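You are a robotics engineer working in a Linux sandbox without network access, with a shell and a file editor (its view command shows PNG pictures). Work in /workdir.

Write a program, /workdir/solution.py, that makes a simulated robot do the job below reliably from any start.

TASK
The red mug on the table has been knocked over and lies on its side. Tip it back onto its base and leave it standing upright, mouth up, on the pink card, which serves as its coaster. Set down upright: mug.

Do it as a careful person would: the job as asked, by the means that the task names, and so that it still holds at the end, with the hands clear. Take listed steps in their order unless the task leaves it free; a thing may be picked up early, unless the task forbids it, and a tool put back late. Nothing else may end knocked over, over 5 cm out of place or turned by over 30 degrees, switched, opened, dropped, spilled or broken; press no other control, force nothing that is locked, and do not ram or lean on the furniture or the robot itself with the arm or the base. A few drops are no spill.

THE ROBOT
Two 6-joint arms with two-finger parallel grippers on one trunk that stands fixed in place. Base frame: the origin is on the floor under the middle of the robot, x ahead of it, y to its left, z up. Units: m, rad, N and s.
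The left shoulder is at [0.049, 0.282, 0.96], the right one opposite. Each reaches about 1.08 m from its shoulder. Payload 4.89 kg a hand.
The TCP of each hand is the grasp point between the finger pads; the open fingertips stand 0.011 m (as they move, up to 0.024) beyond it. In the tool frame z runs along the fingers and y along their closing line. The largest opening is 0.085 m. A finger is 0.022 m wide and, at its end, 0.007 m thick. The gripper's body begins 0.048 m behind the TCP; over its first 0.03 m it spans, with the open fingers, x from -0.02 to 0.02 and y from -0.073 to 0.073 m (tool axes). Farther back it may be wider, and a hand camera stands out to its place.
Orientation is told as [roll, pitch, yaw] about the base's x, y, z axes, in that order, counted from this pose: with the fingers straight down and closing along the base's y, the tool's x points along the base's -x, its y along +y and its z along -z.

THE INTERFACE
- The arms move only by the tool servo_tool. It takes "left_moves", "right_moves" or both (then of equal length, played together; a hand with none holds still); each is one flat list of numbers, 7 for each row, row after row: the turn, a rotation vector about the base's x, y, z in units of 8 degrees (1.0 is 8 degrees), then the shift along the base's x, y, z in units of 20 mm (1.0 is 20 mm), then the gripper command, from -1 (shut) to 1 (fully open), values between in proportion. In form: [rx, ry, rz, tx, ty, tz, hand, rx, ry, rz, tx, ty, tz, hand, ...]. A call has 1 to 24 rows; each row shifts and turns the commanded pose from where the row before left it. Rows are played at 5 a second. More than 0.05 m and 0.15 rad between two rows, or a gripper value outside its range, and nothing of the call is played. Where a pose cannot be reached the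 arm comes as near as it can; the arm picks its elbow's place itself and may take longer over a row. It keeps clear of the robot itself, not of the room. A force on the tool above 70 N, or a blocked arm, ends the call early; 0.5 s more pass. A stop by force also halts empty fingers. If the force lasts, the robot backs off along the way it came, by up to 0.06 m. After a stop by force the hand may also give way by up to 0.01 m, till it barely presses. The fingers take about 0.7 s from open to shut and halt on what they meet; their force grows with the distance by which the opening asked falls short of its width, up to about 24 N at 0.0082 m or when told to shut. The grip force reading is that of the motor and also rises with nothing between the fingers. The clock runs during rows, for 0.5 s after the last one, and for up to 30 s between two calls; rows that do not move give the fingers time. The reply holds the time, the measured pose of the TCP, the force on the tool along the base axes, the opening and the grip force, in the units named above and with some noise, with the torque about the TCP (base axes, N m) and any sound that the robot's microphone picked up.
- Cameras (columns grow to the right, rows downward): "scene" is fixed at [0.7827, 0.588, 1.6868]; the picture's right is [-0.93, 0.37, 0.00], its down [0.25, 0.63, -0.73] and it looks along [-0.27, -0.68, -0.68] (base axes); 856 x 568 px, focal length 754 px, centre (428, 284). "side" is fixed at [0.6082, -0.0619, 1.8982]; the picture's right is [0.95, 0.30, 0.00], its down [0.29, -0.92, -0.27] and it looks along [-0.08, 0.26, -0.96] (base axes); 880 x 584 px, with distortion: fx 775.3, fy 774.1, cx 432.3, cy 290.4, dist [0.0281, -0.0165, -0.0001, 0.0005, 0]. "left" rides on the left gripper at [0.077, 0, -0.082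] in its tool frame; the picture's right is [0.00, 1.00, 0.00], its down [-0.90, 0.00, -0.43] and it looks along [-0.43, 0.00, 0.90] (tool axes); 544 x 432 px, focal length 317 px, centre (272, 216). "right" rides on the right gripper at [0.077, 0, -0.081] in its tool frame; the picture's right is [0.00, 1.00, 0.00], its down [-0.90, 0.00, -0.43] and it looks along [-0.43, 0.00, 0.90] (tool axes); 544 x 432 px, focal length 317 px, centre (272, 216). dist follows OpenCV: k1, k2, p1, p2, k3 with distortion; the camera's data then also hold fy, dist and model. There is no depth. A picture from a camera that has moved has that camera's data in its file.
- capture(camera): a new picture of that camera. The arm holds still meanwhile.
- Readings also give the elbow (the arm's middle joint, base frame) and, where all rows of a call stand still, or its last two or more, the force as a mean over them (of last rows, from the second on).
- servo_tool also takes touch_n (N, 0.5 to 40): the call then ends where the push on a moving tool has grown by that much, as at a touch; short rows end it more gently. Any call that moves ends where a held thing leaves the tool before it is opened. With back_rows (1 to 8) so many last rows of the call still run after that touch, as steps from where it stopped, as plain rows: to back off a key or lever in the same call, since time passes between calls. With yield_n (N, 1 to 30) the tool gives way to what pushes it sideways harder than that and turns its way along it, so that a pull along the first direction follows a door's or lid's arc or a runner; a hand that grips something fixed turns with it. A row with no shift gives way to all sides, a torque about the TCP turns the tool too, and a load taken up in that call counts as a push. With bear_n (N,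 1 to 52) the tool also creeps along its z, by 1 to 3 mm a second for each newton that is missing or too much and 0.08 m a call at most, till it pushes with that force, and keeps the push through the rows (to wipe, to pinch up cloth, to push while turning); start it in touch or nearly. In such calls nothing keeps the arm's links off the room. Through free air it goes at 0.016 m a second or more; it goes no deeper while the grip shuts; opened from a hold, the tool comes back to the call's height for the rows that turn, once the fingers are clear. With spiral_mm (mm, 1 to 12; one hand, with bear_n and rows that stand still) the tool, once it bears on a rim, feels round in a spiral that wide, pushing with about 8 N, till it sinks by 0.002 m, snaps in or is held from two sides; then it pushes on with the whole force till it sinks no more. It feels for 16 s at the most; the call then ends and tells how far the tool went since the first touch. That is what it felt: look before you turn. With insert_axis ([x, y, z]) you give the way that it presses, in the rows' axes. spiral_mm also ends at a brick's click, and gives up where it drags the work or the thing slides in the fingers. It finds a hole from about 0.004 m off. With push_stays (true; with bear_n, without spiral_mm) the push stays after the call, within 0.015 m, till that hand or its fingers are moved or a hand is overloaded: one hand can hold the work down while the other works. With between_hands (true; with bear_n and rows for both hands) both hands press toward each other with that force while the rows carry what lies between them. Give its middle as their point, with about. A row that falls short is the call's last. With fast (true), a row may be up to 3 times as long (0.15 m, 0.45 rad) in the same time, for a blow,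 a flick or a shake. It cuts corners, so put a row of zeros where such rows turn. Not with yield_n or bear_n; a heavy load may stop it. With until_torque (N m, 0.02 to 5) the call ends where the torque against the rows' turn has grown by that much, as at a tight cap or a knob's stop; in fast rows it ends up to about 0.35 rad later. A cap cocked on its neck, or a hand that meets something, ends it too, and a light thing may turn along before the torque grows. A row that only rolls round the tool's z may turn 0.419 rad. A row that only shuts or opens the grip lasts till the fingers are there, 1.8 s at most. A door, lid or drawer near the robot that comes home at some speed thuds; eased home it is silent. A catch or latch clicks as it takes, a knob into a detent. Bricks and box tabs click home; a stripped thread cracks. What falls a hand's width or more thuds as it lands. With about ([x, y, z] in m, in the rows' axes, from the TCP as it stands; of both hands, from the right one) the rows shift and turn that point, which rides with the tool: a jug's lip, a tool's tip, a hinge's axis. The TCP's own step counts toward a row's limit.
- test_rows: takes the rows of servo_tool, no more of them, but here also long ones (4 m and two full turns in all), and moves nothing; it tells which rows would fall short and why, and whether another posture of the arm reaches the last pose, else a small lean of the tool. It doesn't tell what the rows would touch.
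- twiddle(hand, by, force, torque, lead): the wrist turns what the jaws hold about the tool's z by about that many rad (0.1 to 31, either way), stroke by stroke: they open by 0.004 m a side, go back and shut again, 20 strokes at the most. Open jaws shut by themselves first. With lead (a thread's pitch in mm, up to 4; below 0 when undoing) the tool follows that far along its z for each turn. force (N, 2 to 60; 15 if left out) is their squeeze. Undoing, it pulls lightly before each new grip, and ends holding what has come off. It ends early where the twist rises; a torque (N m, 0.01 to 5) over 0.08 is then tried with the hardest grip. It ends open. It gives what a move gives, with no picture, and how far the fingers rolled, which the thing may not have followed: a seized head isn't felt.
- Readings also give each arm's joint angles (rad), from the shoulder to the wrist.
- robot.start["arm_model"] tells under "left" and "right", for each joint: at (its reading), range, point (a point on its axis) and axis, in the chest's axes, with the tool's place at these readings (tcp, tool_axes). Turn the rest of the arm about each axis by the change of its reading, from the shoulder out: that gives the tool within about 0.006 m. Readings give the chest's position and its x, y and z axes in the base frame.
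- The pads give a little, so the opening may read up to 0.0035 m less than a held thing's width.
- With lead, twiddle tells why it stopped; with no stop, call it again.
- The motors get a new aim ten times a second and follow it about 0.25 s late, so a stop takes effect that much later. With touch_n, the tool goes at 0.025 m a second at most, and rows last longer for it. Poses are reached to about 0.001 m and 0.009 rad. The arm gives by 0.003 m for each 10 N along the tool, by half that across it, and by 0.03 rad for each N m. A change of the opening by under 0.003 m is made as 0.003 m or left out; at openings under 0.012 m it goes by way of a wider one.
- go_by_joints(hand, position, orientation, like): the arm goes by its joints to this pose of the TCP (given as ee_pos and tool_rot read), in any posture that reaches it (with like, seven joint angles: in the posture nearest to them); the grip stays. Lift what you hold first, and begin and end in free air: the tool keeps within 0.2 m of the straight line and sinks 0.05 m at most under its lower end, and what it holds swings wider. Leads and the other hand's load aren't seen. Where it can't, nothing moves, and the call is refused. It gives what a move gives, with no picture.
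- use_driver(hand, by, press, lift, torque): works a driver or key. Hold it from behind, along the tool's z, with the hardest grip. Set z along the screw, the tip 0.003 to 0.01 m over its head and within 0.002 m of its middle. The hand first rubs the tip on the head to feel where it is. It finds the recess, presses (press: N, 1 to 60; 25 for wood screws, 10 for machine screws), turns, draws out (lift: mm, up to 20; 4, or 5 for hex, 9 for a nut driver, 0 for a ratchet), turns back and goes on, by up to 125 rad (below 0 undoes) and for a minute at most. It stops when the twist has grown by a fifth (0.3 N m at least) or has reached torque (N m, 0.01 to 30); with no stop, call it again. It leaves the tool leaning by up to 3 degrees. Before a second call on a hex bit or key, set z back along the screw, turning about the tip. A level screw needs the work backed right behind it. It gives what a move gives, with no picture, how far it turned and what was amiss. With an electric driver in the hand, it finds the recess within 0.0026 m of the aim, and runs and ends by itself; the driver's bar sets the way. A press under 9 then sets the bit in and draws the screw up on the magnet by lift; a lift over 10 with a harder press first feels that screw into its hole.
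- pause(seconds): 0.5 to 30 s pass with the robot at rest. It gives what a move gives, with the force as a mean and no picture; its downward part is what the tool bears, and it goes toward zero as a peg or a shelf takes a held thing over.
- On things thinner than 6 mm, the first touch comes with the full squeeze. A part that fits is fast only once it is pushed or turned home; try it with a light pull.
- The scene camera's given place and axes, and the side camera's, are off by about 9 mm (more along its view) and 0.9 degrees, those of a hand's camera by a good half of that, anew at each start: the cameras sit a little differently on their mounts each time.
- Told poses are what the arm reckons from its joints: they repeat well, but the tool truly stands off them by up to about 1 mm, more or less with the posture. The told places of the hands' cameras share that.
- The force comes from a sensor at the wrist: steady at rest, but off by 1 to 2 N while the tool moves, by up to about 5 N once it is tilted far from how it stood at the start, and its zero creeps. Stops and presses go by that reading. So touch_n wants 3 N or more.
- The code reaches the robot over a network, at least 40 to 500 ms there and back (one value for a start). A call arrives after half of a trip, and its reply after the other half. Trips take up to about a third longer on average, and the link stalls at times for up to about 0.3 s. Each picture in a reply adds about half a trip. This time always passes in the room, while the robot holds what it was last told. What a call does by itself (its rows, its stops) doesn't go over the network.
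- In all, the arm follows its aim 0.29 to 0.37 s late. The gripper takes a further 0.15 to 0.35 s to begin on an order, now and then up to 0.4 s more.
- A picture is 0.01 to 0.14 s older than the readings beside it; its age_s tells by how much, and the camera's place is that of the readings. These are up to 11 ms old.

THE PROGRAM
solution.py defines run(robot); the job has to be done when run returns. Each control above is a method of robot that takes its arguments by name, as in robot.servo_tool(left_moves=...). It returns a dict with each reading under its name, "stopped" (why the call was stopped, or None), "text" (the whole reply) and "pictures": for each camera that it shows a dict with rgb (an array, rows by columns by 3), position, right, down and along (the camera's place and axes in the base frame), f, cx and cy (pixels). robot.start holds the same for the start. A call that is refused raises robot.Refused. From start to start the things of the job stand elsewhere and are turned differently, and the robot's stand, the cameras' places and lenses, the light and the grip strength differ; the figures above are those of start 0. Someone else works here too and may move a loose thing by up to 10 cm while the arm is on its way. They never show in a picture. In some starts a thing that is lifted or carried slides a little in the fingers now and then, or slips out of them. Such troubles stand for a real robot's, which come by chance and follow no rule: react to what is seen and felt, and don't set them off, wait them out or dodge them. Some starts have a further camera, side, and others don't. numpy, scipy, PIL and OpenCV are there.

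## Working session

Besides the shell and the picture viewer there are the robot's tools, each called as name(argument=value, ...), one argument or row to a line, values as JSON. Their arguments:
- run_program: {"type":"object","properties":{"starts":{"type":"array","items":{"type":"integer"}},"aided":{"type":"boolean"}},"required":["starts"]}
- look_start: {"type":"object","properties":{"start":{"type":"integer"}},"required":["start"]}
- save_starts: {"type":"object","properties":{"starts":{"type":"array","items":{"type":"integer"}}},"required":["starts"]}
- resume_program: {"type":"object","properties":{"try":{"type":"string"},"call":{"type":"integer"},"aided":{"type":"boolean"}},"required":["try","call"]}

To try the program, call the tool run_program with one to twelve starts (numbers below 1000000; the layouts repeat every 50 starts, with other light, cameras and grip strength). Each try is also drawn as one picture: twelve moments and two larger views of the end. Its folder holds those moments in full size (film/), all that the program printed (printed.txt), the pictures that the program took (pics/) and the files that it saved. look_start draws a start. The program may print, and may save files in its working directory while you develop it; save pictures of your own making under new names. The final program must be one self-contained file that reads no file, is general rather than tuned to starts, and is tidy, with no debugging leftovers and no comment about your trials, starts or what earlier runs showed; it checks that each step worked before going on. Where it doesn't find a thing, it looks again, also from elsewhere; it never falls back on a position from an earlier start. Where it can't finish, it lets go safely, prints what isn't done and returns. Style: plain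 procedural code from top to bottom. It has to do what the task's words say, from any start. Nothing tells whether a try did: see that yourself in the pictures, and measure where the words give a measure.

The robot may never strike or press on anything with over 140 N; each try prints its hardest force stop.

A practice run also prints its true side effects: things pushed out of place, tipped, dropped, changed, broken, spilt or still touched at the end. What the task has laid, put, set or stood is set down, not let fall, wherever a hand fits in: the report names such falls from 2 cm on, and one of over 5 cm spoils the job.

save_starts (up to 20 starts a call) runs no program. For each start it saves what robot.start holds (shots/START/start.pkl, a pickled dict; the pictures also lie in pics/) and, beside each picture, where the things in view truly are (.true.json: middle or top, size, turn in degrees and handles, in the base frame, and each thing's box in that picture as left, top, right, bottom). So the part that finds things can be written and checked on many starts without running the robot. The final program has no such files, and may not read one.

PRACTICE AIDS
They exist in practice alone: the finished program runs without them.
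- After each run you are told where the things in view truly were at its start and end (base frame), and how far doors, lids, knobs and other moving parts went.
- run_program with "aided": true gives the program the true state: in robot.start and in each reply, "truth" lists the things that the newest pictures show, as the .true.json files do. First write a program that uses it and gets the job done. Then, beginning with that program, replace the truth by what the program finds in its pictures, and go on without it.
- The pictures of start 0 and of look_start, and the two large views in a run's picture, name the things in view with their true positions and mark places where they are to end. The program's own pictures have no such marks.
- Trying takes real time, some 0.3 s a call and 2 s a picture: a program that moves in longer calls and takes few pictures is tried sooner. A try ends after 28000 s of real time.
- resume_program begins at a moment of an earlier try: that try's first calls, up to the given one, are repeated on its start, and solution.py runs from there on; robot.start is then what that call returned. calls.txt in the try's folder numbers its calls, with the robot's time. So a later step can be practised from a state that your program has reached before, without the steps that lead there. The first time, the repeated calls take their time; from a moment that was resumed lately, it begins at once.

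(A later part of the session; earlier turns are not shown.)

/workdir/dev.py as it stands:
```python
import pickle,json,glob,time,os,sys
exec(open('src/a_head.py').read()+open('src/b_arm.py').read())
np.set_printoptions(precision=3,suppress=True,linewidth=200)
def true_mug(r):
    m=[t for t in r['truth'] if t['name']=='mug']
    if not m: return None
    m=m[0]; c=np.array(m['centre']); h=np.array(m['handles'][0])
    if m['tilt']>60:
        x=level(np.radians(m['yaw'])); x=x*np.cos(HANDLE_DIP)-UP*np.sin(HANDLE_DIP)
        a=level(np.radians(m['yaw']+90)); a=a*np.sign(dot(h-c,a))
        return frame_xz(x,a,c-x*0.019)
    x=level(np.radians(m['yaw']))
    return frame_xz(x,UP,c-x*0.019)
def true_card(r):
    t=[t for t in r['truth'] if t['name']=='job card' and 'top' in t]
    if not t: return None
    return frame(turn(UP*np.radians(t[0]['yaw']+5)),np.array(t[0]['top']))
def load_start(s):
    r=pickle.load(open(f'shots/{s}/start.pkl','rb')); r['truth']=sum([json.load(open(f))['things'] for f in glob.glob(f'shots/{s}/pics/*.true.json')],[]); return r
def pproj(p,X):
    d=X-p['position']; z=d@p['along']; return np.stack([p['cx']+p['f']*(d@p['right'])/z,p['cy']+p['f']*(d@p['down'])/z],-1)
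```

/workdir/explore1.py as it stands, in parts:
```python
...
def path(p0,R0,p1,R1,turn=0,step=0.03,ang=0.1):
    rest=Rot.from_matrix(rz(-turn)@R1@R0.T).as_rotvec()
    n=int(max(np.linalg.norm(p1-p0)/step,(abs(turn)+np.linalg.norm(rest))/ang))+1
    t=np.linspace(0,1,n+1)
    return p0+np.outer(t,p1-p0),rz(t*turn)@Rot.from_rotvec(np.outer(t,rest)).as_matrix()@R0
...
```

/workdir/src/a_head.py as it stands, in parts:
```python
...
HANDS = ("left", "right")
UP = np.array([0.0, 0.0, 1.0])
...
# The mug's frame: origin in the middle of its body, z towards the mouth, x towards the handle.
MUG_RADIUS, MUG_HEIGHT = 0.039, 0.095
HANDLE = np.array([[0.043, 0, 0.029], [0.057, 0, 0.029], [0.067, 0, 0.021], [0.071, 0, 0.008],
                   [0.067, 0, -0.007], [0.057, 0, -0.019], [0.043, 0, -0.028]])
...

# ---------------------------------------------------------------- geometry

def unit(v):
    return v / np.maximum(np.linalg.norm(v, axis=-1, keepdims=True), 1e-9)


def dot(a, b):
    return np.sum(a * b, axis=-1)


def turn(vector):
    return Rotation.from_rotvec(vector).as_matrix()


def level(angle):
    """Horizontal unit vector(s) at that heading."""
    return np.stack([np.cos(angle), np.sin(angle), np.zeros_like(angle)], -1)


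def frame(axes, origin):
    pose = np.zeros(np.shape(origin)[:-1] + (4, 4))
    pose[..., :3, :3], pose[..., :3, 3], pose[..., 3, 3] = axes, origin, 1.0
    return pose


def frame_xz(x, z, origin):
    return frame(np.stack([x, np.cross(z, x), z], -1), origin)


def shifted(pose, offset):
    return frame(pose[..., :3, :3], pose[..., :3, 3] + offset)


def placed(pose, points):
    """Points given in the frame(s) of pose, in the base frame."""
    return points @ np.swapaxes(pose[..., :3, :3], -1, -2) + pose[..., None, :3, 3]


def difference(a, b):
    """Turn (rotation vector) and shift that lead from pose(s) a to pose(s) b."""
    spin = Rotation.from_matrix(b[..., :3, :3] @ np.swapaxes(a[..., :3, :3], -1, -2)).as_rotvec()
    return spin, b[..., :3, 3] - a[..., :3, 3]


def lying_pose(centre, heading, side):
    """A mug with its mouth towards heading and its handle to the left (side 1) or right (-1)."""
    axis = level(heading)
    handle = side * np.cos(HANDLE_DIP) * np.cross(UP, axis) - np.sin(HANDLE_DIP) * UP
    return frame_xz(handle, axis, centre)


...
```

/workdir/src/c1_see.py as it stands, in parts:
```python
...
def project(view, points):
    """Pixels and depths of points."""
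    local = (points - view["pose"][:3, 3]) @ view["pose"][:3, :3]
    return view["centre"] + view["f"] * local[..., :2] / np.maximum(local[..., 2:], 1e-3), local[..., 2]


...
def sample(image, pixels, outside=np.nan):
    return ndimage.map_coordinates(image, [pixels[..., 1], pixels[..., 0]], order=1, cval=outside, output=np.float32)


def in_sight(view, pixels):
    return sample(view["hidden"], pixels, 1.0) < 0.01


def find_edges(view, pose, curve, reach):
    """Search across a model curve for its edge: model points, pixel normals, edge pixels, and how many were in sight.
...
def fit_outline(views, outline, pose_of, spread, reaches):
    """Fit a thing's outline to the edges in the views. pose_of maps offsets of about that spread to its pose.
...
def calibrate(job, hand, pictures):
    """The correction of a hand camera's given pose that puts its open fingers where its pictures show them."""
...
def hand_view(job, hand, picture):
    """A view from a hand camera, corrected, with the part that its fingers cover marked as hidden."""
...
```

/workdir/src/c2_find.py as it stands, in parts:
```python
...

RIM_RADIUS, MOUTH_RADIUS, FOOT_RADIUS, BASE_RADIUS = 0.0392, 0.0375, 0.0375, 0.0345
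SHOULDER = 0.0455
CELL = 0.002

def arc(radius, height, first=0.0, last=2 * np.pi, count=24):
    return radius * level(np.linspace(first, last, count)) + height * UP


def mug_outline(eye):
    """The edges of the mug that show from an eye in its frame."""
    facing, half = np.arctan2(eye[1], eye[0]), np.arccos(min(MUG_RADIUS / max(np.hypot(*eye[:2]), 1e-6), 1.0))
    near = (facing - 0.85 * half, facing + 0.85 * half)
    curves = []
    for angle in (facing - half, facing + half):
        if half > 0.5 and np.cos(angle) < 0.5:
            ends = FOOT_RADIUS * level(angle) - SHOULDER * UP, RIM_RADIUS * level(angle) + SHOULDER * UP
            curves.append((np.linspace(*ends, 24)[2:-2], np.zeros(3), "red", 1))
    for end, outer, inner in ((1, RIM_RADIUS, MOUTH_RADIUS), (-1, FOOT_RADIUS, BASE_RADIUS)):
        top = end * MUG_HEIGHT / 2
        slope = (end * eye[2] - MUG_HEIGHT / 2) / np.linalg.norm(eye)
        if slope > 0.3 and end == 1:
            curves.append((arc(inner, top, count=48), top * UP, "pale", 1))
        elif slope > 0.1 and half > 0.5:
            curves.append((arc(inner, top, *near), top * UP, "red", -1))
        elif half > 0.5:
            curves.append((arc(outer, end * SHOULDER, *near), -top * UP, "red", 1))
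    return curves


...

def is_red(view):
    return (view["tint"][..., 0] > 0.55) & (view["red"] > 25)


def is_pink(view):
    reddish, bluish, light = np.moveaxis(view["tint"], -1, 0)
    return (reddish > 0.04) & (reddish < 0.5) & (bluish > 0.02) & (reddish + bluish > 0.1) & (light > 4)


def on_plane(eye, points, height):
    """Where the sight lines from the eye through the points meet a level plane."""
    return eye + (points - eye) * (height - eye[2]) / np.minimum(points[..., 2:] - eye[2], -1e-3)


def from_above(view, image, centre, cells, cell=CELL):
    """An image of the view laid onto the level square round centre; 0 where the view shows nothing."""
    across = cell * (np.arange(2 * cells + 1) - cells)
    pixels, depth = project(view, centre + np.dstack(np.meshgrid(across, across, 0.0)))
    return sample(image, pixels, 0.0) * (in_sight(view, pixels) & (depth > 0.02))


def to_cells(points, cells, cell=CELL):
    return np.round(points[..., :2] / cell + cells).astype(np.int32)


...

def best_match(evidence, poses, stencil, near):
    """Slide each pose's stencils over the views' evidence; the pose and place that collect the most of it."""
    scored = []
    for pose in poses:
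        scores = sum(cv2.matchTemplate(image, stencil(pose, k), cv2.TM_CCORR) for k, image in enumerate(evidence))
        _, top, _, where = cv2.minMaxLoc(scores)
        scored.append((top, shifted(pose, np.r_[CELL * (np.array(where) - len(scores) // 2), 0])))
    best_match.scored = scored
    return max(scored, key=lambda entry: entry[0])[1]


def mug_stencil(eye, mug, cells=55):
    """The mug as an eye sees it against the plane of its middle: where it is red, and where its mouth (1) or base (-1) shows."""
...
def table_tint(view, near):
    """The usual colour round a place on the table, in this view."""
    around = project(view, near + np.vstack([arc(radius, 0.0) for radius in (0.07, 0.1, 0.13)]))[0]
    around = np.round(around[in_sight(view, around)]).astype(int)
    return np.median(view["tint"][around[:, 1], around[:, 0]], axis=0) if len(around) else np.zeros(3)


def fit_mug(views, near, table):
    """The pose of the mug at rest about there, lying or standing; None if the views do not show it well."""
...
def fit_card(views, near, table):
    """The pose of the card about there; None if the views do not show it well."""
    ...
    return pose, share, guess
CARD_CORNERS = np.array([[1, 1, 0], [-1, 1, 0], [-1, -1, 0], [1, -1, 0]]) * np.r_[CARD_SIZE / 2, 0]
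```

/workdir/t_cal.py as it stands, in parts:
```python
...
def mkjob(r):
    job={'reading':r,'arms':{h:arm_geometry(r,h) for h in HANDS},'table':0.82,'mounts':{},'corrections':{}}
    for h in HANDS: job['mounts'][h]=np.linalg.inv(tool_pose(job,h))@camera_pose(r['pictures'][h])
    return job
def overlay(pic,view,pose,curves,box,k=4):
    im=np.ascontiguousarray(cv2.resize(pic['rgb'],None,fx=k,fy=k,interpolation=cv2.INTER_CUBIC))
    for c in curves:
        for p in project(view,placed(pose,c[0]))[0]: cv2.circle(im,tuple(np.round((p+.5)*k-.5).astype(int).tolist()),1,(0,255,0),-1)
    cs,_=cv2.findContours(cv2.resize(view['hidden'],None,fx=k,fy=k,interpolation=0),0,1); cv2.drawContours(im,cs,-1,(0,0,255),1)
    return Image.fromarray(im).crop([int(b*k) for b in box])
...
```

```bash
cd /workdir && cat > t_fit.py <<'EOF'
exec(open('t_cal.py').read().split("if __name__")[0]+open('src/c2_find.py').read())
def load(run):
    L=pickle.load(open(f'runs/{run}/log.pkl','rb')); r=L[0][2]; job=mkjob(r)
    for h in HANDS:
        pics=[r['pictures'][h]]+[x[2]['pictures'][h] for x in L[1:5] if x[1]==h]
        job['corrections'][h]=calibrate(job,h,pics)[0] if not os.environ.get('NOCAL') else np.eye(4)
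    return L,job
def hv(job,e):
    job['reading']=e[2]; return hand_view(job,e[1],e[2]['pictures'][e[1]])
def err(p,t):
    s,d=difference(t,p); return f"{(d*1000).round(1)} {np.degrees(s).round(1)}"
RUNS=sorted(os.path.basename(os.path.dirname(f)) for f in glob.glob('runs/00[56]*/log.pkl'))
if __name__=='__main__':
  E={'card':[],'look_mug':[],'pre':[]}
  for run in RUNS:
    L,job=load(run)
    vs=[hv(job,e) for e in L[1:3]]; tc=true_card(L[2][2])
    p,sh,g=fit_card(vs,tc[:3,3]+[0.02,0.01,0],0.835)
    s,d=difference(tc,p); print(run,'card',(d*1000).round(1),round((np.degrees(s[2])+90)%180-90,1),round(sh,2)); E['card'].append(d)
    for i,e in enumerate(L):
        if e[0]=='look_mug' and e[1]=='left': es=L[i:i+2]
        elif e[0]=='pre': es=[e]
        else: continue
        tm=true_mug(es[-1][2]); t=time.time()
        p,sh,g=fit_mug([hv(job,x) for x in es],tm[:3,3]+[0.015,-0.01,0],0.822)
        sc=sorted(best_match.scored,key=lambda x:-x[0]); other=[s for s,q in sc if dot(q[:3,2],g[:3,2])<0.5][0]; oh=[s for s,q in sc if dot(q[:3,2],g[:3,2])>0.5 and dot(q[:3,0],g[:3,0])<0][0]
        print('    ',e[0],err(p,tm),round(sh,2),'score',round(sc[0][0]),round(other),round(oh),round(time.time()-t,2)); E[e[0]].append(difference(tm,p)[1])
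  for k,v in E.items(): print(k,np.mean(v,0)*1000,np.std(v,0)*1000)
EOF
python3 t_fit.py; NOCAL=1 python3 t_fit.py | tail -3
```

```text
005_start1 card [-1.1 -0.3  1.6] 0.1 0.99
     look_mug [-0.3 -0.9  0.5] [-0.  -0.   0.1] 0.89 score 3972 3447 3683 0.57
     pre [ 0.1 -0.8 -2. ] [-0.   0.   0.3] 0.64 score 2431 1683 2238 0.3
     look_mug [ 0.5 -1.   0.3] [-0.  -0.  -0.8] 0.89 score 3912 3377 3604 0.58
     pre [ 2.3 -0.7 -0.2] [-0.  -0.  -0.6] 0.59 score 2396 2209 2220 0.31
005_start12 card [-0.3 -2.9 -1. ] -0.0 0.79
     look_mug [-0.6 -2.4 -2.9] [-0.   0.   0.6] 0.76 score 3831 3339 3606 0.59
     pre [ 0.4  0.3 -3.3] [-0.   0.   0.7] 0.58 score 2073 2062 1897 0.3
005_start19 card [-0.4 -0.9 -1. ] -0.2 0.95
     look_mug [ 0.5 -2.2 -2.9] [-0.  -0.  -0.1] 0.84 score 3690 3223 3525 0.58
     pre [-46.3 -16.    1.5] [-114.2   -4.   110.4] 0.15 score 2150 1893 2140 0.3
005_start2 card [-1.6 -0.7 -2.9] -0.4 0.91
     look_mug [-0.3 -1.5 -4. ] [-0.  -0.  -0.1] 0.82 score 3385 2925 3322 0.58
     pre [ 2.2 -1.4  0.4] [-0.  -0.   0.5] 0.56 score 2542 1577 2395 0.31
     look_mug [-0.8 -3.1 -3.1] [   0.    -0.  -178.6] 0.62 score 2870 2632 2745 0.57
     pre [-67.1  48.8 -14.9] [-45.9 103.1 107.9] 0.14 score 2661 1732 2606 0.3
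005_start3 card [-0.7 -1.2 -0.2] 0.6 0.92
     look_mug [-0.2 -0.9 -2.1] [-0.  -0.  -0.1] 0.86 score 3781 3278 3587 0.57
     pre [ 0.8  0.7 -1.7] [-0. -0.  0.] 0.69 score 2197 2011 2012 0.3
     look_mug [-0.8 -1.5 -1.8] [-0.   0.  -0.3] 0.87 score 3816 3291 3522 0.58
     pre [-43.7 -16.7   0.8] [ 36.2  89.5 -63.4] 0.25 score 2304 2219 2290 0.29
005_start4 card [-1.1  0.5  4.1] -0.2 0.97
     look_mug [-1.1 -0.8  2.4] [-0.  -0.   0.5] 0.89 score 3793 3441 3708 0.56
     pre [-0.6 -1.3 -2.2] [0.  0.  0.3] 0.64 score 2356 1835 2204 0.29
005_start5 card [-7.3  0.7 -1.4] 0.7 0.71
     look_mug [-3.4 -1.1  0.1] [-0. -0. -3.] 0.62 score 3524 3071 3477 0.56
     pre [ 1.6 -0.  -0. ] [-0. -0.  0.] 0.73 score 2467 1785 2298 0.3
005_start9 card [-1.3 -0.2  2.7] 0.4 0.88
     look_mug [-0.5 -0.5  1.3] [-0.   0.   0.8] 0.81 score 3574 3189 3502 0.56
     pre [-66.3 -52.6 -17.2] [-117.3  -14.4  116.4] 0.16 score 2257 1644 2250 0.3
006_start1 card [-1.2 -0.4  1.8] 0.1 0.99
     look_mug [-0.2 -1.   0.4] [-0.   0.   0.2] 0.88 score 3945 3442 3675 0.56
     pre [-33.4 -17.3  12.5] [-114.2   -4.   110.4] 0.15 score 2002 1858 1975 0.29
006_start2 card [-1.6 -0.2 -1.8] -0.4 0.94
     look_mug [-0.6 -1.1 -2.9] [-0.  -0.  -0.1] 0.84 score 3434 2983 3369 0.55
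     pre [-35.  -38.7   2.5] [-117.3  -14.4  116.4] 0.15 score 2098 2009 2033 0.29
006_start3 card [-0.7 -1.2 -0.2] 0.6 0.92
     look_mug [-0.1 -1.  -2. ] [-0. -0. -0.] 0.87 score 3784 3278 3602 0.56
     pre [-29.3 -25.   10.9] [-117.3  -14.4  116.4] 0.13 score 2042 1876 1980 0.3
006_start5 card [-7.2  0.7 -1.7] 0.7 0.71
     look_mug [-3.2 -0.9 -0.2] [-0. -0. -3.] 0.62 score 3525 3064 3475 0.58
     pre [ 0.4 -0.1 -2. ] [-0.  -0.   0.5] 0.71 score 1896 1883 1783 0.29
card [-2.043 -0.519  0.011] [2.359 0.952 2.015]
look_mug [-0.729 -1.331 -1.13 ] [1.092 0.686 1.845]
pre [-20.919  -8.05   -0.991] [25.282 21.809  7.375]
card [-0.587 -1.213 -1.081] [2.735 2.464 5.799]
look_mug [ 0.572 -1.808 -4.323] [2.566 1.981 5.763]
pre [-11.251  -7.507   3.557] [19.243  9.127  5.843]
```

```bash
cd /workdir && cat > t_show.py <<'EOF'
exec(open('t_fit.py').read().split("if __name__=='__main__':\n  E")[0])
def draw(pic,view,pose,k=2,pad=20):
    eye=placed(np.linalg.inv(pose),view['pose'][None,:3,3])[0]
    cs=mug_outline(eye)+[(HANDLE,)]
    px=project(view,placed(pose,np.vstack([arc(0.04,-.05),arc(0.04,.05),HANDLE])))[0]; c=(px.min(0)+px.max(0))/2; h=np.ptp(px,axis=0).max()/2+pad
    k=400/(2*h); k2=max(1,int(k+.5))
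    return overlay(pic,view,pose,cs,(c[0]-h,c[1]-h,c[0]+h,c[1]+h),k2).resize((400,400))
def sheet(ims,cols=4):
    o=Image.new('RGB',(400*cols,400*((len(ims)+cols-1)//cols)))
    for i,im in enumerate(ims): o.paste(im,(400*(i%cols),400*(i//cols)))
    o.save('view/m.png')
if __name__=='__main__':
  ims=[]
  for run,idx in (('005_start2',(11,12,13)),('005_start9',(3,4,5)),('006_start1',(4,5))):
    L,job=load(run); print([(e[0],e[1]) for e in L][9:14])
    for i in idx:
        e=L[i]; v=hv(job,e); tm=true_mug(e[2]); ims.append(draw(e[2]['pictures'][e[1]],v,tm))
        if e[0]=='pre' or i==11:
            tint=v['tint']-table_tint(v,np.r_[tm[:2,3],.82]); pal=np.clip((tint[...,1]-tint[...,0]-0.11)/0.06,-1,1)*~is_red(v)
            ev=np.dstack([from_above(v,im,np.r_[tm[:2,3],.863],55) for im in (2.0*is_red(v)-1,pal)]); st=mug_stencil(v['pose'][:3,3],tm)
            ims.append(Image.fromarray((np.dstack([ev[...,0],ev[...,1],st[...,0]])*127+128).astype(np.uint8)).resize((400,400)))
  sheet(ims)
EOF
python3 t_show.py
```

```text
[('look_card', 'left'), ('look_card', 'right'), ('look_mug', 'left'), ('look_mug', 'right'), ('pre', 'left')]
[('away', 'left'), ('away', 'right'), ('end', 'left'), ('end', 'right')]
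[('away', 'left'), ('away', 'right')]
```

View /workdir/view/m.png

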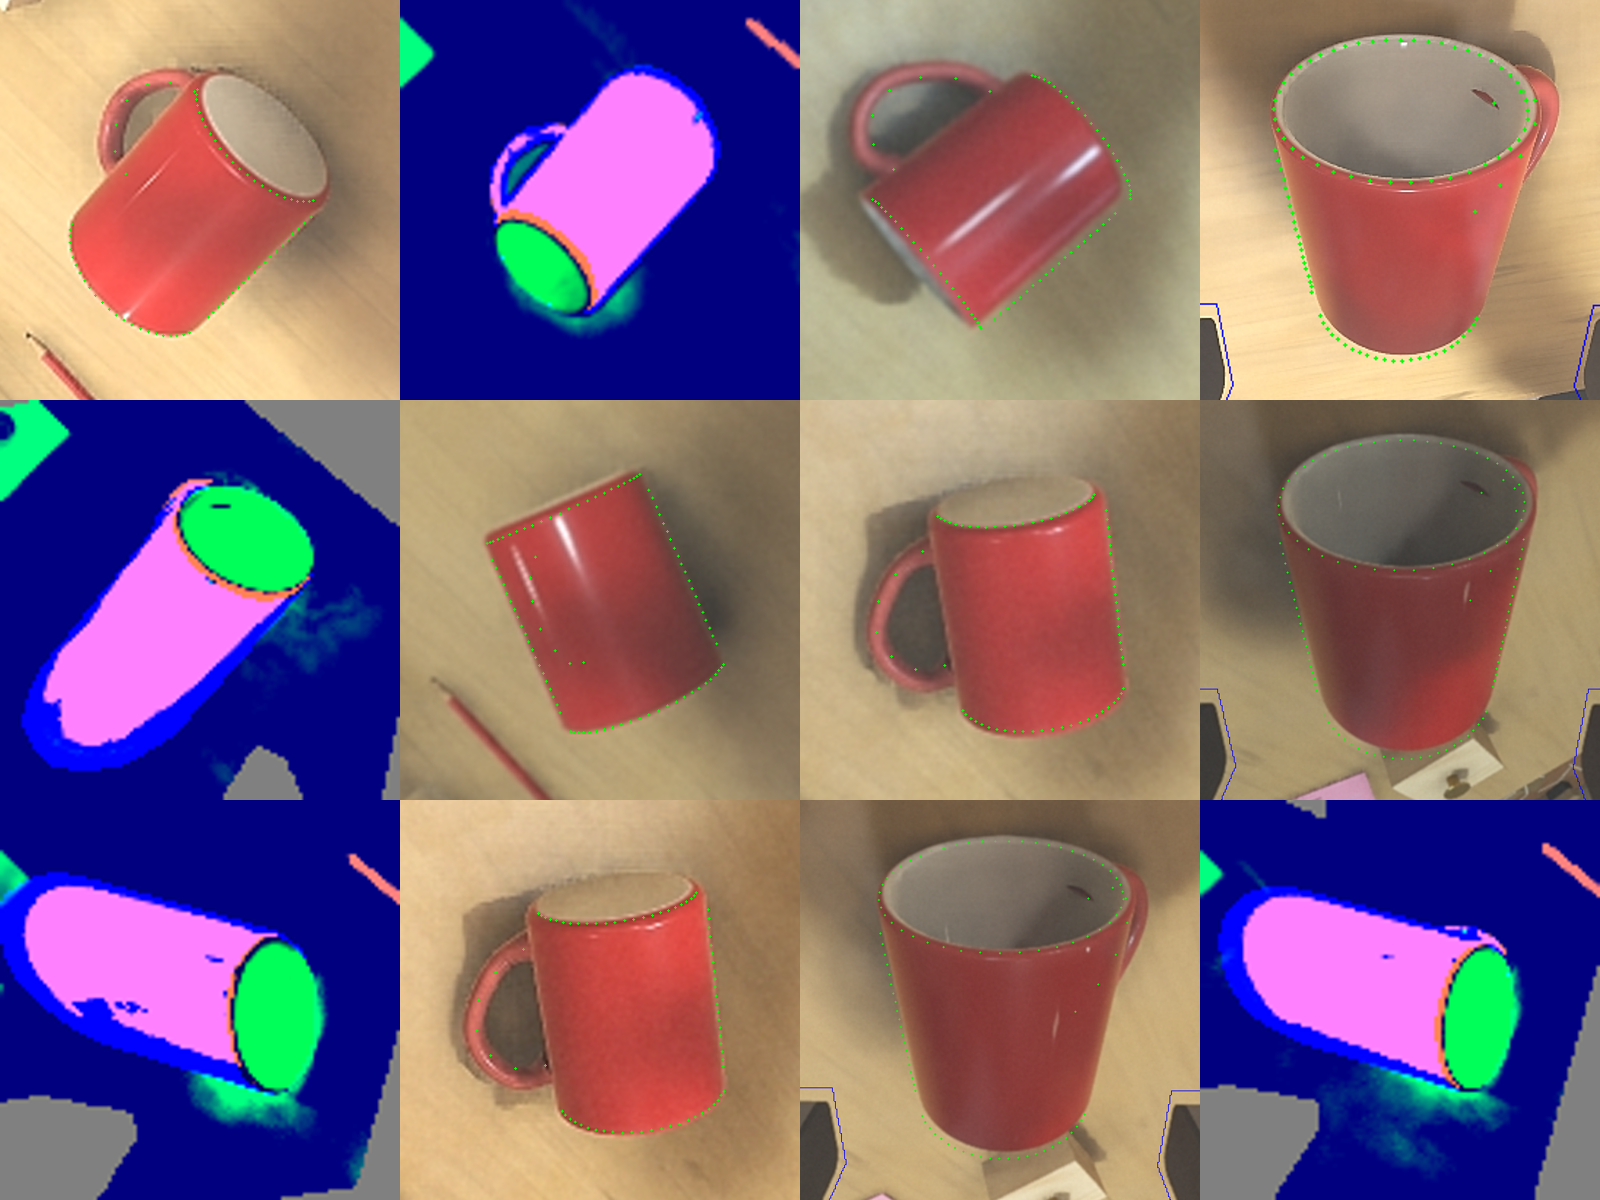

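```bash
cd /workdir && cat > t_shape.py <<'EOF'
exec(open('t_show.py').read().split("if __name__=='__main__':\n  ims")[0])
D=[]
for run in RUNS:
    L,job=load(run)
    for i,e in enumerate(L):
        if e[0] in('look_mug','pre','end'):
            tm=true_mug(e[2])
            if tm is None or not 0.85<tm[2,3]<0.875: continue
            D.append((run,e[0],e[1],hv(job,e),tm,e[2]['pictures'][e[1]]))
prof={}; ends={}
for run,tag,cam,v,tm,pic in D:
    eye=placed(np.linalg.inv(tm),v['pose'][None,:3,3])[0]
    facing,half=np.arctan2(eye[1],eye[0]),np.arccos(min(MUG_RADIUS/np.hypot(*eye[:2]),1))
    if tag=='end': continue
    # widths along z
    zs=np.linspace(-0.046,0.044,19); rr=[]
    for a in (facing-half,facing+half):
        pts=0.038*level(a)+zs[:,None]*UP
        p,n,ed,_=find_edges(v,tm,(pts,np.zeros(3),'red',1),0.006)
        px,dep=project(v,placed(tm,p)); res=dot(ed-px,n)*dep/v['f']
        rr.append({round(z,4):0.038+r for z,r in zip(p[:,2],res)})
    for z in rr[0]:
        if z in rr[1] and (cam=='left'): prof.setdefault((tag,z),[]).append((rr[0][z]+rr[1][z])/2)
    for c in mug_outline(eye):
        if np.ptp(c[0][:,2])>0.01: continue
        p,n,ed,_=find_edges(v,tm,c,0.006); px,dep=project(v,placed(tm,p)); res=dot(ed-px,n)*dep/v['f']
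        k=len(res)//4
        ends.setdefault((tag,cam,round(c[0][0,2],4),c[2],c[3]),[]).append([np.median(res[k:-k]) if c[2]!='pale' else np.mean(res),np.median(np.r_[res[:k],res[-k:]]),(np.sign(c[0][0,2])*eye[2]-.0475)/np.linalg.norm(eye)])
for tag in('look_mug','pre'): print(tag,[(round(z*1000),round(np.median(r)*1000,1)) for (t,z),r in sorted(prof.items()) if t==tag])
for k,r in ends.items(): print(k,len(r),np.median(r,0)*[1000,1000,1])
# handle: average red mask in the handle's plane
acc=0;n=0
X,Z=np.meshgrid(np.arange(0,0.1,0.0005),np.arange(-0.06,0.06,0.0005))
for run,tag,cam,v,tm,pic in D:
    if tag=='look_mug' and cam=='right' and abs(tm[1,2]-.29)<.1:
        acc=acc+sample(v['tint'][...,0],project(v,placed(tm,np.dstack([X,0*X,Z])))[0],0); n+=1
im=cv2.resize(np.clip(acc/n*200,0,255).astype(np.uint8),None,fx=3,fy=3); im=np.dstack([im]*3)
for g in range(0,720,60): im[g,:,2]=255; im[:,min(g,599),2]=255
for p in HANDLE: cv2.circle(im,(int(p[0]*6000),int((p[2]+.06)*6000)),3,(0,255,0),-1)
Image.fromarray(im).save('view/m.png')
EOF
python3 t_shape.py | sed 's/np.float64//g'
```

```text
look_mug [(-46, (36.1)), (-41, (36.9)), (-36, (37.1)), (-31, (37.2)), (-26, (37.3)), (-21, (37.6)), (-16, (37.7)), (-11, (37.8)), (-6, (37.9)), (-1, (38.0)), (4, (38.1)), (9, (38.3)), (14, (38.6)), (19, (38.6)), (24, (38.8)), (29, (38.9)), (34, (39.0)), (39, (39.0)), (44, (38.9))]
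pre [(-46, (36.7)), (-41, (36.9)), (-36, (37.1)), (-31, (37.3)), (-26, (37.4)), (-21, (37.5)), (-16, (37.7)), (-11, (37.8)), (-6, (38.0)), (-1, (38.2)), (4, (38.3)), (9, (38.4)), (14, (38.6)), (19, (38.8)), (24, (38.9)), (29, (39.1)), (34, (39.3)), (39, (39.2)), (44, (39.6))]
('look_mug', 'left', (0.0455), 'red', 1) 15 [ 0.893  0.418 -0.241]
('look_mug', 'left', (-0.0455), 'red', 1) 14 [1.852 1.39  0.021]
('look_mug', 'right', (0.0455), 'red', 1) 15 [ 0.395  0.157 -0.517]
('look_mug', 'right', (-0.0475), 'red', -1) 14 [-1.165 -1.174  0.295]
('pre', 'left', (0.0475), 'pale', 1) 15 [0.042 1.238 0.449]
('pre', 'left', (-0.0455), 'red', 1) 15 [-2.489 -1.978 -0.992]
('look_mug', 'left', (-0.0475), 'red', -1) 1 [-1.904 -1.943  0.42 ]
('look_mug', 'right', (-0.0455), 'red', 1) 1 [-0.305 -1.272 -0.273]
```

View /workdir/view/m.png

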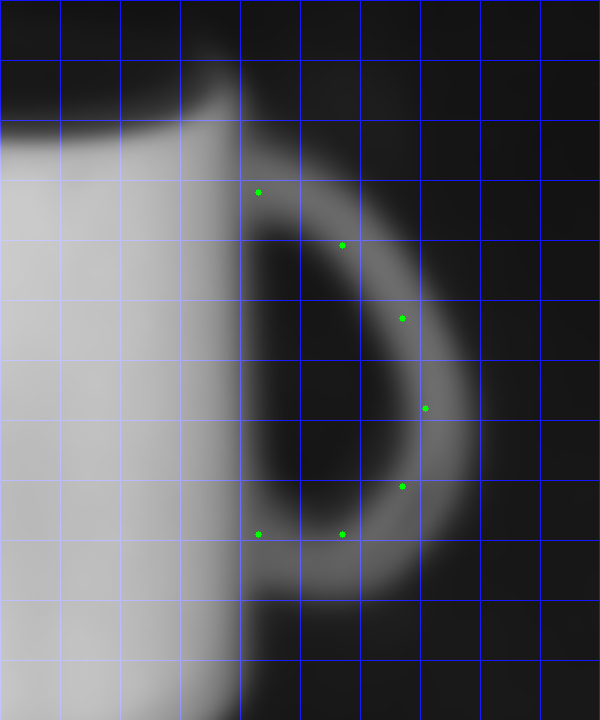

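```bash
cd /workdir && python3 - <<'EOF'
import re
a=open('src/a_head.py').read()
a=a[:a.index("MUG_RADIUS, MUG_HEIGHT")]+'''MUG_RADIUS, MUG_HEIGHT, MUG_TAPER = 0.0381, 0.095, 0.028
MOUTH_RADIUS, BASE_RADIUS = 0.0375, 0.0332  # of the white inside and of the unglazed base
HANDLE = np.array([[0.043, 0, -0.030], [0.052, 0, -0.026], [0.062, 0, -0.016], [0.070, 0, -0.004], [0.0735, 0, 0.009],
                   [0.071, 0, 0.022], [0.063, 0, 0.032], [0.053, 0, 0.035], [0.043, 0, 0.034]])
HANDLE_DIP = np.radians(27)  # a lying mug rolls until its handle rests on the table
CARD_SIZE = np.array([0.127, 0.076])
CARD_CORNERS = np.array([[1, 1, 0], [-1, 1, 0], [-1, -1, 0], [1, -1, 0]]) * np.r_[CARD_SIZE / 2, 0]
'''+a[a.index("\n\n# ---------------------------------------------------------------- geometry"):]
a=a.replace('''    axis = level(heading)
    handle = side * np.cos(HANDLE_DIP) * np.cross(UP, axis) - np.sin(HANDLE_DIP) * UP
''','''    axis, left = unit(level(heading) + MUG_TAPER * UP), level(heading + np.pi / 2)
    handle = side * np.cos(HANDLE_DIP) * left - np.sin(HANDLE_DIP) * np.cross(axis, left)
''')
open('src/a_head.py','w').write(a)
d=open('dev.py').read()
d=d.replace("        return frame_xz(x,a,c-x*0.019)\n","        return lying_pose(c-x*0.019,np.arctan2(a[1],a[0]),np.sign(np.cross(a,x)[2]))\n")
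open('dev.py','w').write(d)
c=open('src/c2_find.py').read()
c=c.replace("RIM_RADIUS, MOUTH_RADIUS, FOOT_RADIUS, BASE_RADIUS = 0.0392, 0.0375, 0.0375, 0.0345\nSHOULDER = 0.0455\n","")
c=c[:c.index("CARD_CORNERS = ")]
c=c[:c.index("def mug_outline")]+'''def wall(height):
    return MUG_RADIUS + MUG_TAPER * height


def mug_outline(eye):
    """The edges of the mug that show from an eye in its frame."""
    facing, half = np.arctan2(eye[1], eye[0]), np.arccos(min(wall(eye[2]) / max(np.hypot(*eye[:2]), 1e-6), 1.0))
    near = (facing - 0.85 * half, facing + 0.85 * half)
    curves = []
    for angle in (facing - half, facing + half):
        if half > 0.5 and np.cos(angle) < 0.5:
            heights = np.linspace(-0.038, 0.04, 20)[:, None]
            curves.append((wall(heights) * level(angle) + heights * UP, np.zeros(3), "red", 1))
    for end, cap, rounding in ((1, MOUTH_RADIUS, 0.002), (-1, BASE_RADIUS, 0.004)):
        top = end * MUG_HEIGHT / 2
        slope = end * unit(eye - top * UP)[2]
        if slope > 0.3 and end == 1:
            curves.append((arc(cap, top, count=48), top * UP, "pale", 1))
        elif slope > 0.1 and half > 0.5:
            curves.append((arc(cap, top, *near), top * UP, "red", -1))
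        elif half > 0.5:
            core, out = arc(wall(top) - rounding, top - end * rounding, *near), arc(1.0, 0.0, *near)
            across = end * unit(dot(eye - core, out)[:, None] * UP - (eye - core)[:, 2:] * out)
            curves.append((core + rounding * across, -top * UP, "red", 1))
    core = (HANDLE[1:] + HANDLE[:-1]) / 2
    core = np.insert(HANDLE, np.arange(1, len(HANDLE)), core, axis=0)
    across = unit(np.cross(np.gradient(core, axis=0), eye - core))
    rim = core + 0.005 * across * np.sign(dot(across, core - HANDLE[[0, -1]].mean(0)))[:, None]
    free = np.abs(np.cross(unit((eye - rim) * [1, 1, 0]), rim * [1, 1, 0])[:, 2]) > MUG_RADIUS + 0.008
    if free.sum() > 5:
        curves.append((rim[free], HANDLE[[0, -1]].mean(0), "red", 1))
    return curves


def card_outline(eye):
    return [(np.linspace(CARD_CORNERS[k - 1], CARD_CORNERS[k], 24)[2:-2], np.zeros(3), "pink", 1) for k in range(4)]


'''+c[c.index("def is_red"):c.index("def best_match")]+'''def matches(evidence, poses, stencil):
    """Slide each pose's stencils over the views' evidence to where they collect the most of it; best first."""
    scored = []
    for pose in poses:
        scores = sum(cv2.matchTemplate(image, stencil(pose, k), cv2.TM_CCORR) for k, image in enumerate(evidence))
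        _, top, _, where = cv2.minMaxLoc(scores)
        scored.append((top, shifted(pose, np.r_[CELL * (np.array(where) - len(scores) // 2), 0])))
    return sorted(scored, key=lambda entry: -entry[0])


def mug_hull(margin=0.0):
    return np.vstack([arc(wall(end) + margin, end + np.sign(end) * margin) for end in (-0.0455, 0.046)])


def mug_stencil(eye, mug, height, cells=55):
    """Where an eye sees the mug's glaze (1) and its open or unglazed end (below 0) against a level plane."""
    def flat(points):
        return to_cells(on_plane(eye, placed(mug, points), height) - mug[:3, 3], cells)

    stencil = np.zeros((2 * cells + 1, 2 * cells + 1), np.float32)
    cv2.polylines(stencil, [flat(HANDLE)], False, 1, 4)
    cv2.fillConvexPoly(stencil, cv2.convexHull(flat(mug_hull(-0.001))), 1)
    for end, radius in ((1, MOUTH_RADIUS), (-1, BASE_RADIUS)):
        if end * dot(eye - mug[:3, 3], mug[:3, 2]) > MUG_HEIGHT / 2:
            cv2.fillConvexPoly(stencil, flat(arc(radius - 0.001, end * MUG_HEIGHT / 2)), 0)
    return stencil


def table_tint(view, near):
    """The usual colour round a place on the table, in this view."""
    around = project(view, near + np.vstack([arc(radius, 0.0) for radius in (0.07, 0.1, 0.13)]))[0]
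    around = np.round(around[in_sight(view, around)]).astype(int)
    return np.median(view["tint"][around[:, 1], around[:, 0]], axis=0) if len(around) else np.zeros(3)


def refine_mug(views, guess):
    """Edge fit of a mug at rest: it may shift, turn on the table and roll a little."""
    def pose_of(v):
        return frame(turn(v[3] * UP) @ guess[:3, :3] @ turn(v[4] * UP), guess[:3, 3] + v[:3])

    return fit_outline(views, mug_outline, pose_of, [0.01, 0.01, 0.004, 0.1, 0.02], (0.01, 0.006, 0.003, 0.002))


def fit_mug(views, near, table):
    """The pose of the mug about there, lying or standing either way, and the share of its outline that fits."""
    middle = np.r_[near[:2], table + 0.043]
    evidence = [from_above(view, np.clip((view["tint"][..., 0] - table_tint(view, np.r_[near[:2], table])[0] - 0.3) / 0.1, -1, 1),
                           middle, 80) for view in views]
    poses = [kind(np.r_[near[:2], table + height], heading, way)
             for kind, height in ((lying_pose, MUG_RADIUS), (standing_pose, MUG_HEIGHT / 2))
             for heading in np.radians(np.arange(0.0, 360.0, 10.0)) for way in (1, -1)]
    scored = matches(evidence, poses, lambda pose, k: mug_stencil(views[k]["pose"][:3, 3], pose, middle[2]))
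    guesses = []
    for score, pose in scored:
        if score > 0.8 * scored[0][0] and all(dot(pose[:3, 2], other[:3, 2]) < 0.7 for _, other in guesses):
            guesses.append((score, pose))
    fits = [(*refine_mug(views, pose), score / scored[0][0]) for score, pose in guesses[:4]]
    fit_mug.fits = fits
    return max(fits, key=lambda fit: fit[1] + fit[2])[:2] if fits else (None, 0.0)


def fit_card(views, near, table):
    """The pose of the card about there, and the share of its outline that fits."""
    centre = np.r_[near[:2], table]

    def stencil(pose, _):
        return cv2.fillConvexPoly(np.zeros((81, 81), np.float32), to_cells(placed(pose, CARD_CORNERS) - centre, 40), 1)

    evidence = [from_above(view, 2.0 * is_pink(view) - 1.0, centre, 80) for view in views]
    guess = matches(evidence, [frame(turn(heading * UP), centre) for heading in np.radians(np.arange(0.0, 180.0, 6.0))], stencil)[0][1]
    return fit_outline(views, card_outline, lambda v: frame(turn(v[3] * UP) @ guess[:3, :3], guess[:3, 3] + v[:3]),
                       [0.01, 0.01, 0.01, 0.1], (0.015, 0.008, 0.004, 0.002))
'''
open('src/c2_find.py','w').write(c)
t=open('t_fit.py').read()
t=t[:t.index("if __name__=='__main__':\n  E")]+'''if __name__=='__main__':
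  E={'card':[],'look_mug':[],'pre':[],'end':[],'look_card':[]}
  for run in RUNS:
    L,job=load(run)
    vs=[hv(job,e) for e in L[1:3]]; tc=true_card(L[2][2])
    p,sh=fit_card(vs,tc[:3,3]+[0.02,0.01,0],0.835)
    s,d=difference(tc,p); print(run,'card',(d*1000).round(1),round((np.degrees(s[2])+90)%180-90,1),round(sh,2)); E['card'].append(d)
    for i,e in enumerate(L):
        if e[0] in('look_mug','end') and e[1]=='left': es=L[i:i+2]
        elif e[0]=='pre': es=[e]
        else: continue
        tm=true_mug(es[-1][2]); t=time.time()
        if tm is None: continue
        p,sh=fit_mug([hv(job,x) for x in es],tm[:3,3]+[0.015,-0.01,0],0.822)
        print('    ',e[0],err(p,tm),round(sh,2),[(round(dot(f[0][:3,2],tm[:3,2]),1),round(f[1],2),round(f[2],2)) for f in fit_mug.fits]); E[e[0]].append(difference(tm,p)[1])
  for k,v in E.items():
    if v: print(k,np.mean(v,0)*1000,np.std(v,0)*1000)
'''
open('t_fit.py','w').write(t)
EOF
python3 t_fit.py | sed 's/np.float64//g; s/(\([-0-9.]*\))/\1/g'
```

```text
005_start1 card [-1.1 -0.3  1.6] 0.1 0.99
     look_mug [ 0.8 -0.3  0.1] [4.3 1.3 0.2] 0.93 [(1.0, 0.93, 1.0), (-1.0, 0.55, 0.9)]
     pre [2.5 0.  0.3] [-0.  -0.  -0.4] 0.71 [(1.0, 0.71, 1.0), (-1.0, 0.66, 0.83)]
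     look_mug [ 1.3 -0.5  0. ] [ 2.7  1.2 -0.4] 0.94 [(1.0, 0.94, 1.0), (-1.0, 0.59, 0.9)]
     pre [3.2 0.2 0.6] [-0.  -0.  -0.9] 0.68 [(1.0, 0.68, 1.0)]
     end [-0.7  0.6  2.3] [0.  0.  0.5] 0.73 [(1.0, 0.73, 1.0)]
005_start12 card [-0.3 -2.9 -1. ] -0.0 0.79
     look_mug [-1.1 -2.2 -2.1] [0.2 0.1 1.8] 0.78 [(1.0, 0.78, 1.0), (-1.0, 0.56, 0.91)]
     pre [3.3 1.6 0.4] [-0.  -0.   0.1] 0.79 [(1.0, 0.79, 1.0), (-1.0, 0.67, 0.86)]
     end [-1.9 -3.4 -0.4] [ 0.   0.  -0.1] 0.63 [(1.0, 0.63, 1.0)]
005_start19 card [-0.4 -0.9 -1. ] -0.2 0.95
     look_mug [ 1.  -1.8 -2.7] [2.4 0.7 0.4] 0.93 [(1.0, 0.93, 1.0), (-1.0, 0.54, 0.92)]
     pre [ 1.7  0.5 -1.2] [-0.  -0.  -0.2] 0.77 [(1.0, 0.77, 1.0), (-1.0, 0.71, 0.83)]
     end [-0.4 -1.5 -0.5] [ 0.   0.  -0.2] 0.74 [(1.0, 0.74, 1.0)]
005_start2 card [-1.6 -0.7 -2.9] -0.4 0.91
     look_mug [ 1.  -0.8 -4.5] [ 2.8  0.9 -0.2] 0.95 [(1.0, 0.95, 1.0), (-1.0, 0.55, 0.94)]
     pre [ 2.8 -1.   0.8] [-0.  -0.  -0.1] 0.74 [(1.0, 0.74, 1.0), (-1.0, 0.63, 0.86)]
     look_mug [ 0.5 -1.4 -3.9] [-0.1  0.1 -0.9] 0.9 [(1.0, 0.9, 1.0), (-1.0, 0.53, 0.89)]
     pre [ 1.5 -3.   0.9] [-0.   0.  -0.3] 0.68 [(1.0, 0.68, 1.0)]
     end [-1.2 -0.5 -2.8] [ 0.   0.  -0.4] 0.7 [(1.0, 0.7, 1.0)]
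005_start3 card [-0.7 -1.2 -0.2] 0.6 0.92
     look_mug [ 1.  -0.3 -2.4] [ 3.6  1.1 -0.2] 0.94 [(1.0, 0.94, 1.0), (-1.0, 0.57, 0.93)]
     pre [-10.1  -1.9 -10.4] [  50.3 -148.2  -79.6] 0.7 [(1.0, 0.08, 1.0), (-1.0, 0.7, 0.83)]
     look_mug [ 0.2 -1.  -2.2] [ 3.4  1.2 -0.3] 0.93 [(1.0, 0.93, 1.0), (-1.0, 0.57, 0.9)]
     pre [ 0.6  0.7 -0.6] [-0.  -0.  -0.4] 0.62 [(1.0, 0.62, 1.0), (-1.0, 0.72, 0.82)]Traceback (most recent call last):
  File "/workdir/t_fit.py", line 27, in <module>
    print('    ',e[0],err(p,tm),round(sh,2),[(round(dot(f[0][:3,2],tm[:3,2]),1),round(f[1],2),round(f[2],2)) for f in fit_mug.fits]); E[e[0]].append(difference(tm,p)[1])
                      ~~~^^^^^^
  File "/workdir/t_fit.py", line 11, in err
    s,d=difference(t,p); return f"{(d*1000).round(1)} {np.degrees(s).round(1)}"
        ~~~~~~~~~~^^^^^
  File "<string>", line 70, in difference
TypeError: 'NoneType' object is not subscriptable
```

```bash
cd /workdir && cat > t_show2.py <<'EOF'
exec(open('t_show.py').read().split("if __name__=='__main__':\n  ims")[0])
ims=[]
for run in ('005_start3','005_start12','005_start2','005_start5'):
    L,job=load(run)
    e=L[5]; v=hv(job,e); tm=true_mug(e[2]); p,sh=refine_mug([v],shifted(tm,[.004,.004,0])); print(err(p,tm),sh); ims.append(draw(e[2]['pictures'][e[1]],v,p))
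    es=[e for e in L if e[0]=='end'] if run!='005_start3' else L[3:5]
    vs=[hv(job,e) for e in es]; tm=true_mug(es[0][2]); p,sh=refine_mug(vs,tm); print(err(p,tm),sh)
    ims+=[draw(e[2]['pictures'][e[1]],v,p,pad=8) for e,v in zip(es,vs)]
sheet(ims)
EOF
python3 t_show2.py
```

```text
[ 1.6  1.4 -0.4] [-0.  -0.  -0.3] 0.6328866271754553
[ 1.  -0.3 -2.4] [ 3.6  1.1 -0.2] 0.9379142136709662
[3.3 1.6 0.4] [-0.  -0.   0.1] 0.7850572688299053
[-1.9 -3.4 -0.4] [ 0.   0.  -0.1] 0.6326682418078652
[ 2.8 -1.   0.8] [-0.  -0.  -0.1] 0.7420758876538677
[-1.2 -0.5 -2.7] [ 0.   0.  -0.4] 0.6980110115858833
[2.  0.4 0.5] [-0.  -0.  -0.2] 0.7606685399484373
[-5.3  0.1  0.7] [ 0.  0. -2.] 0.5793549191770117
```

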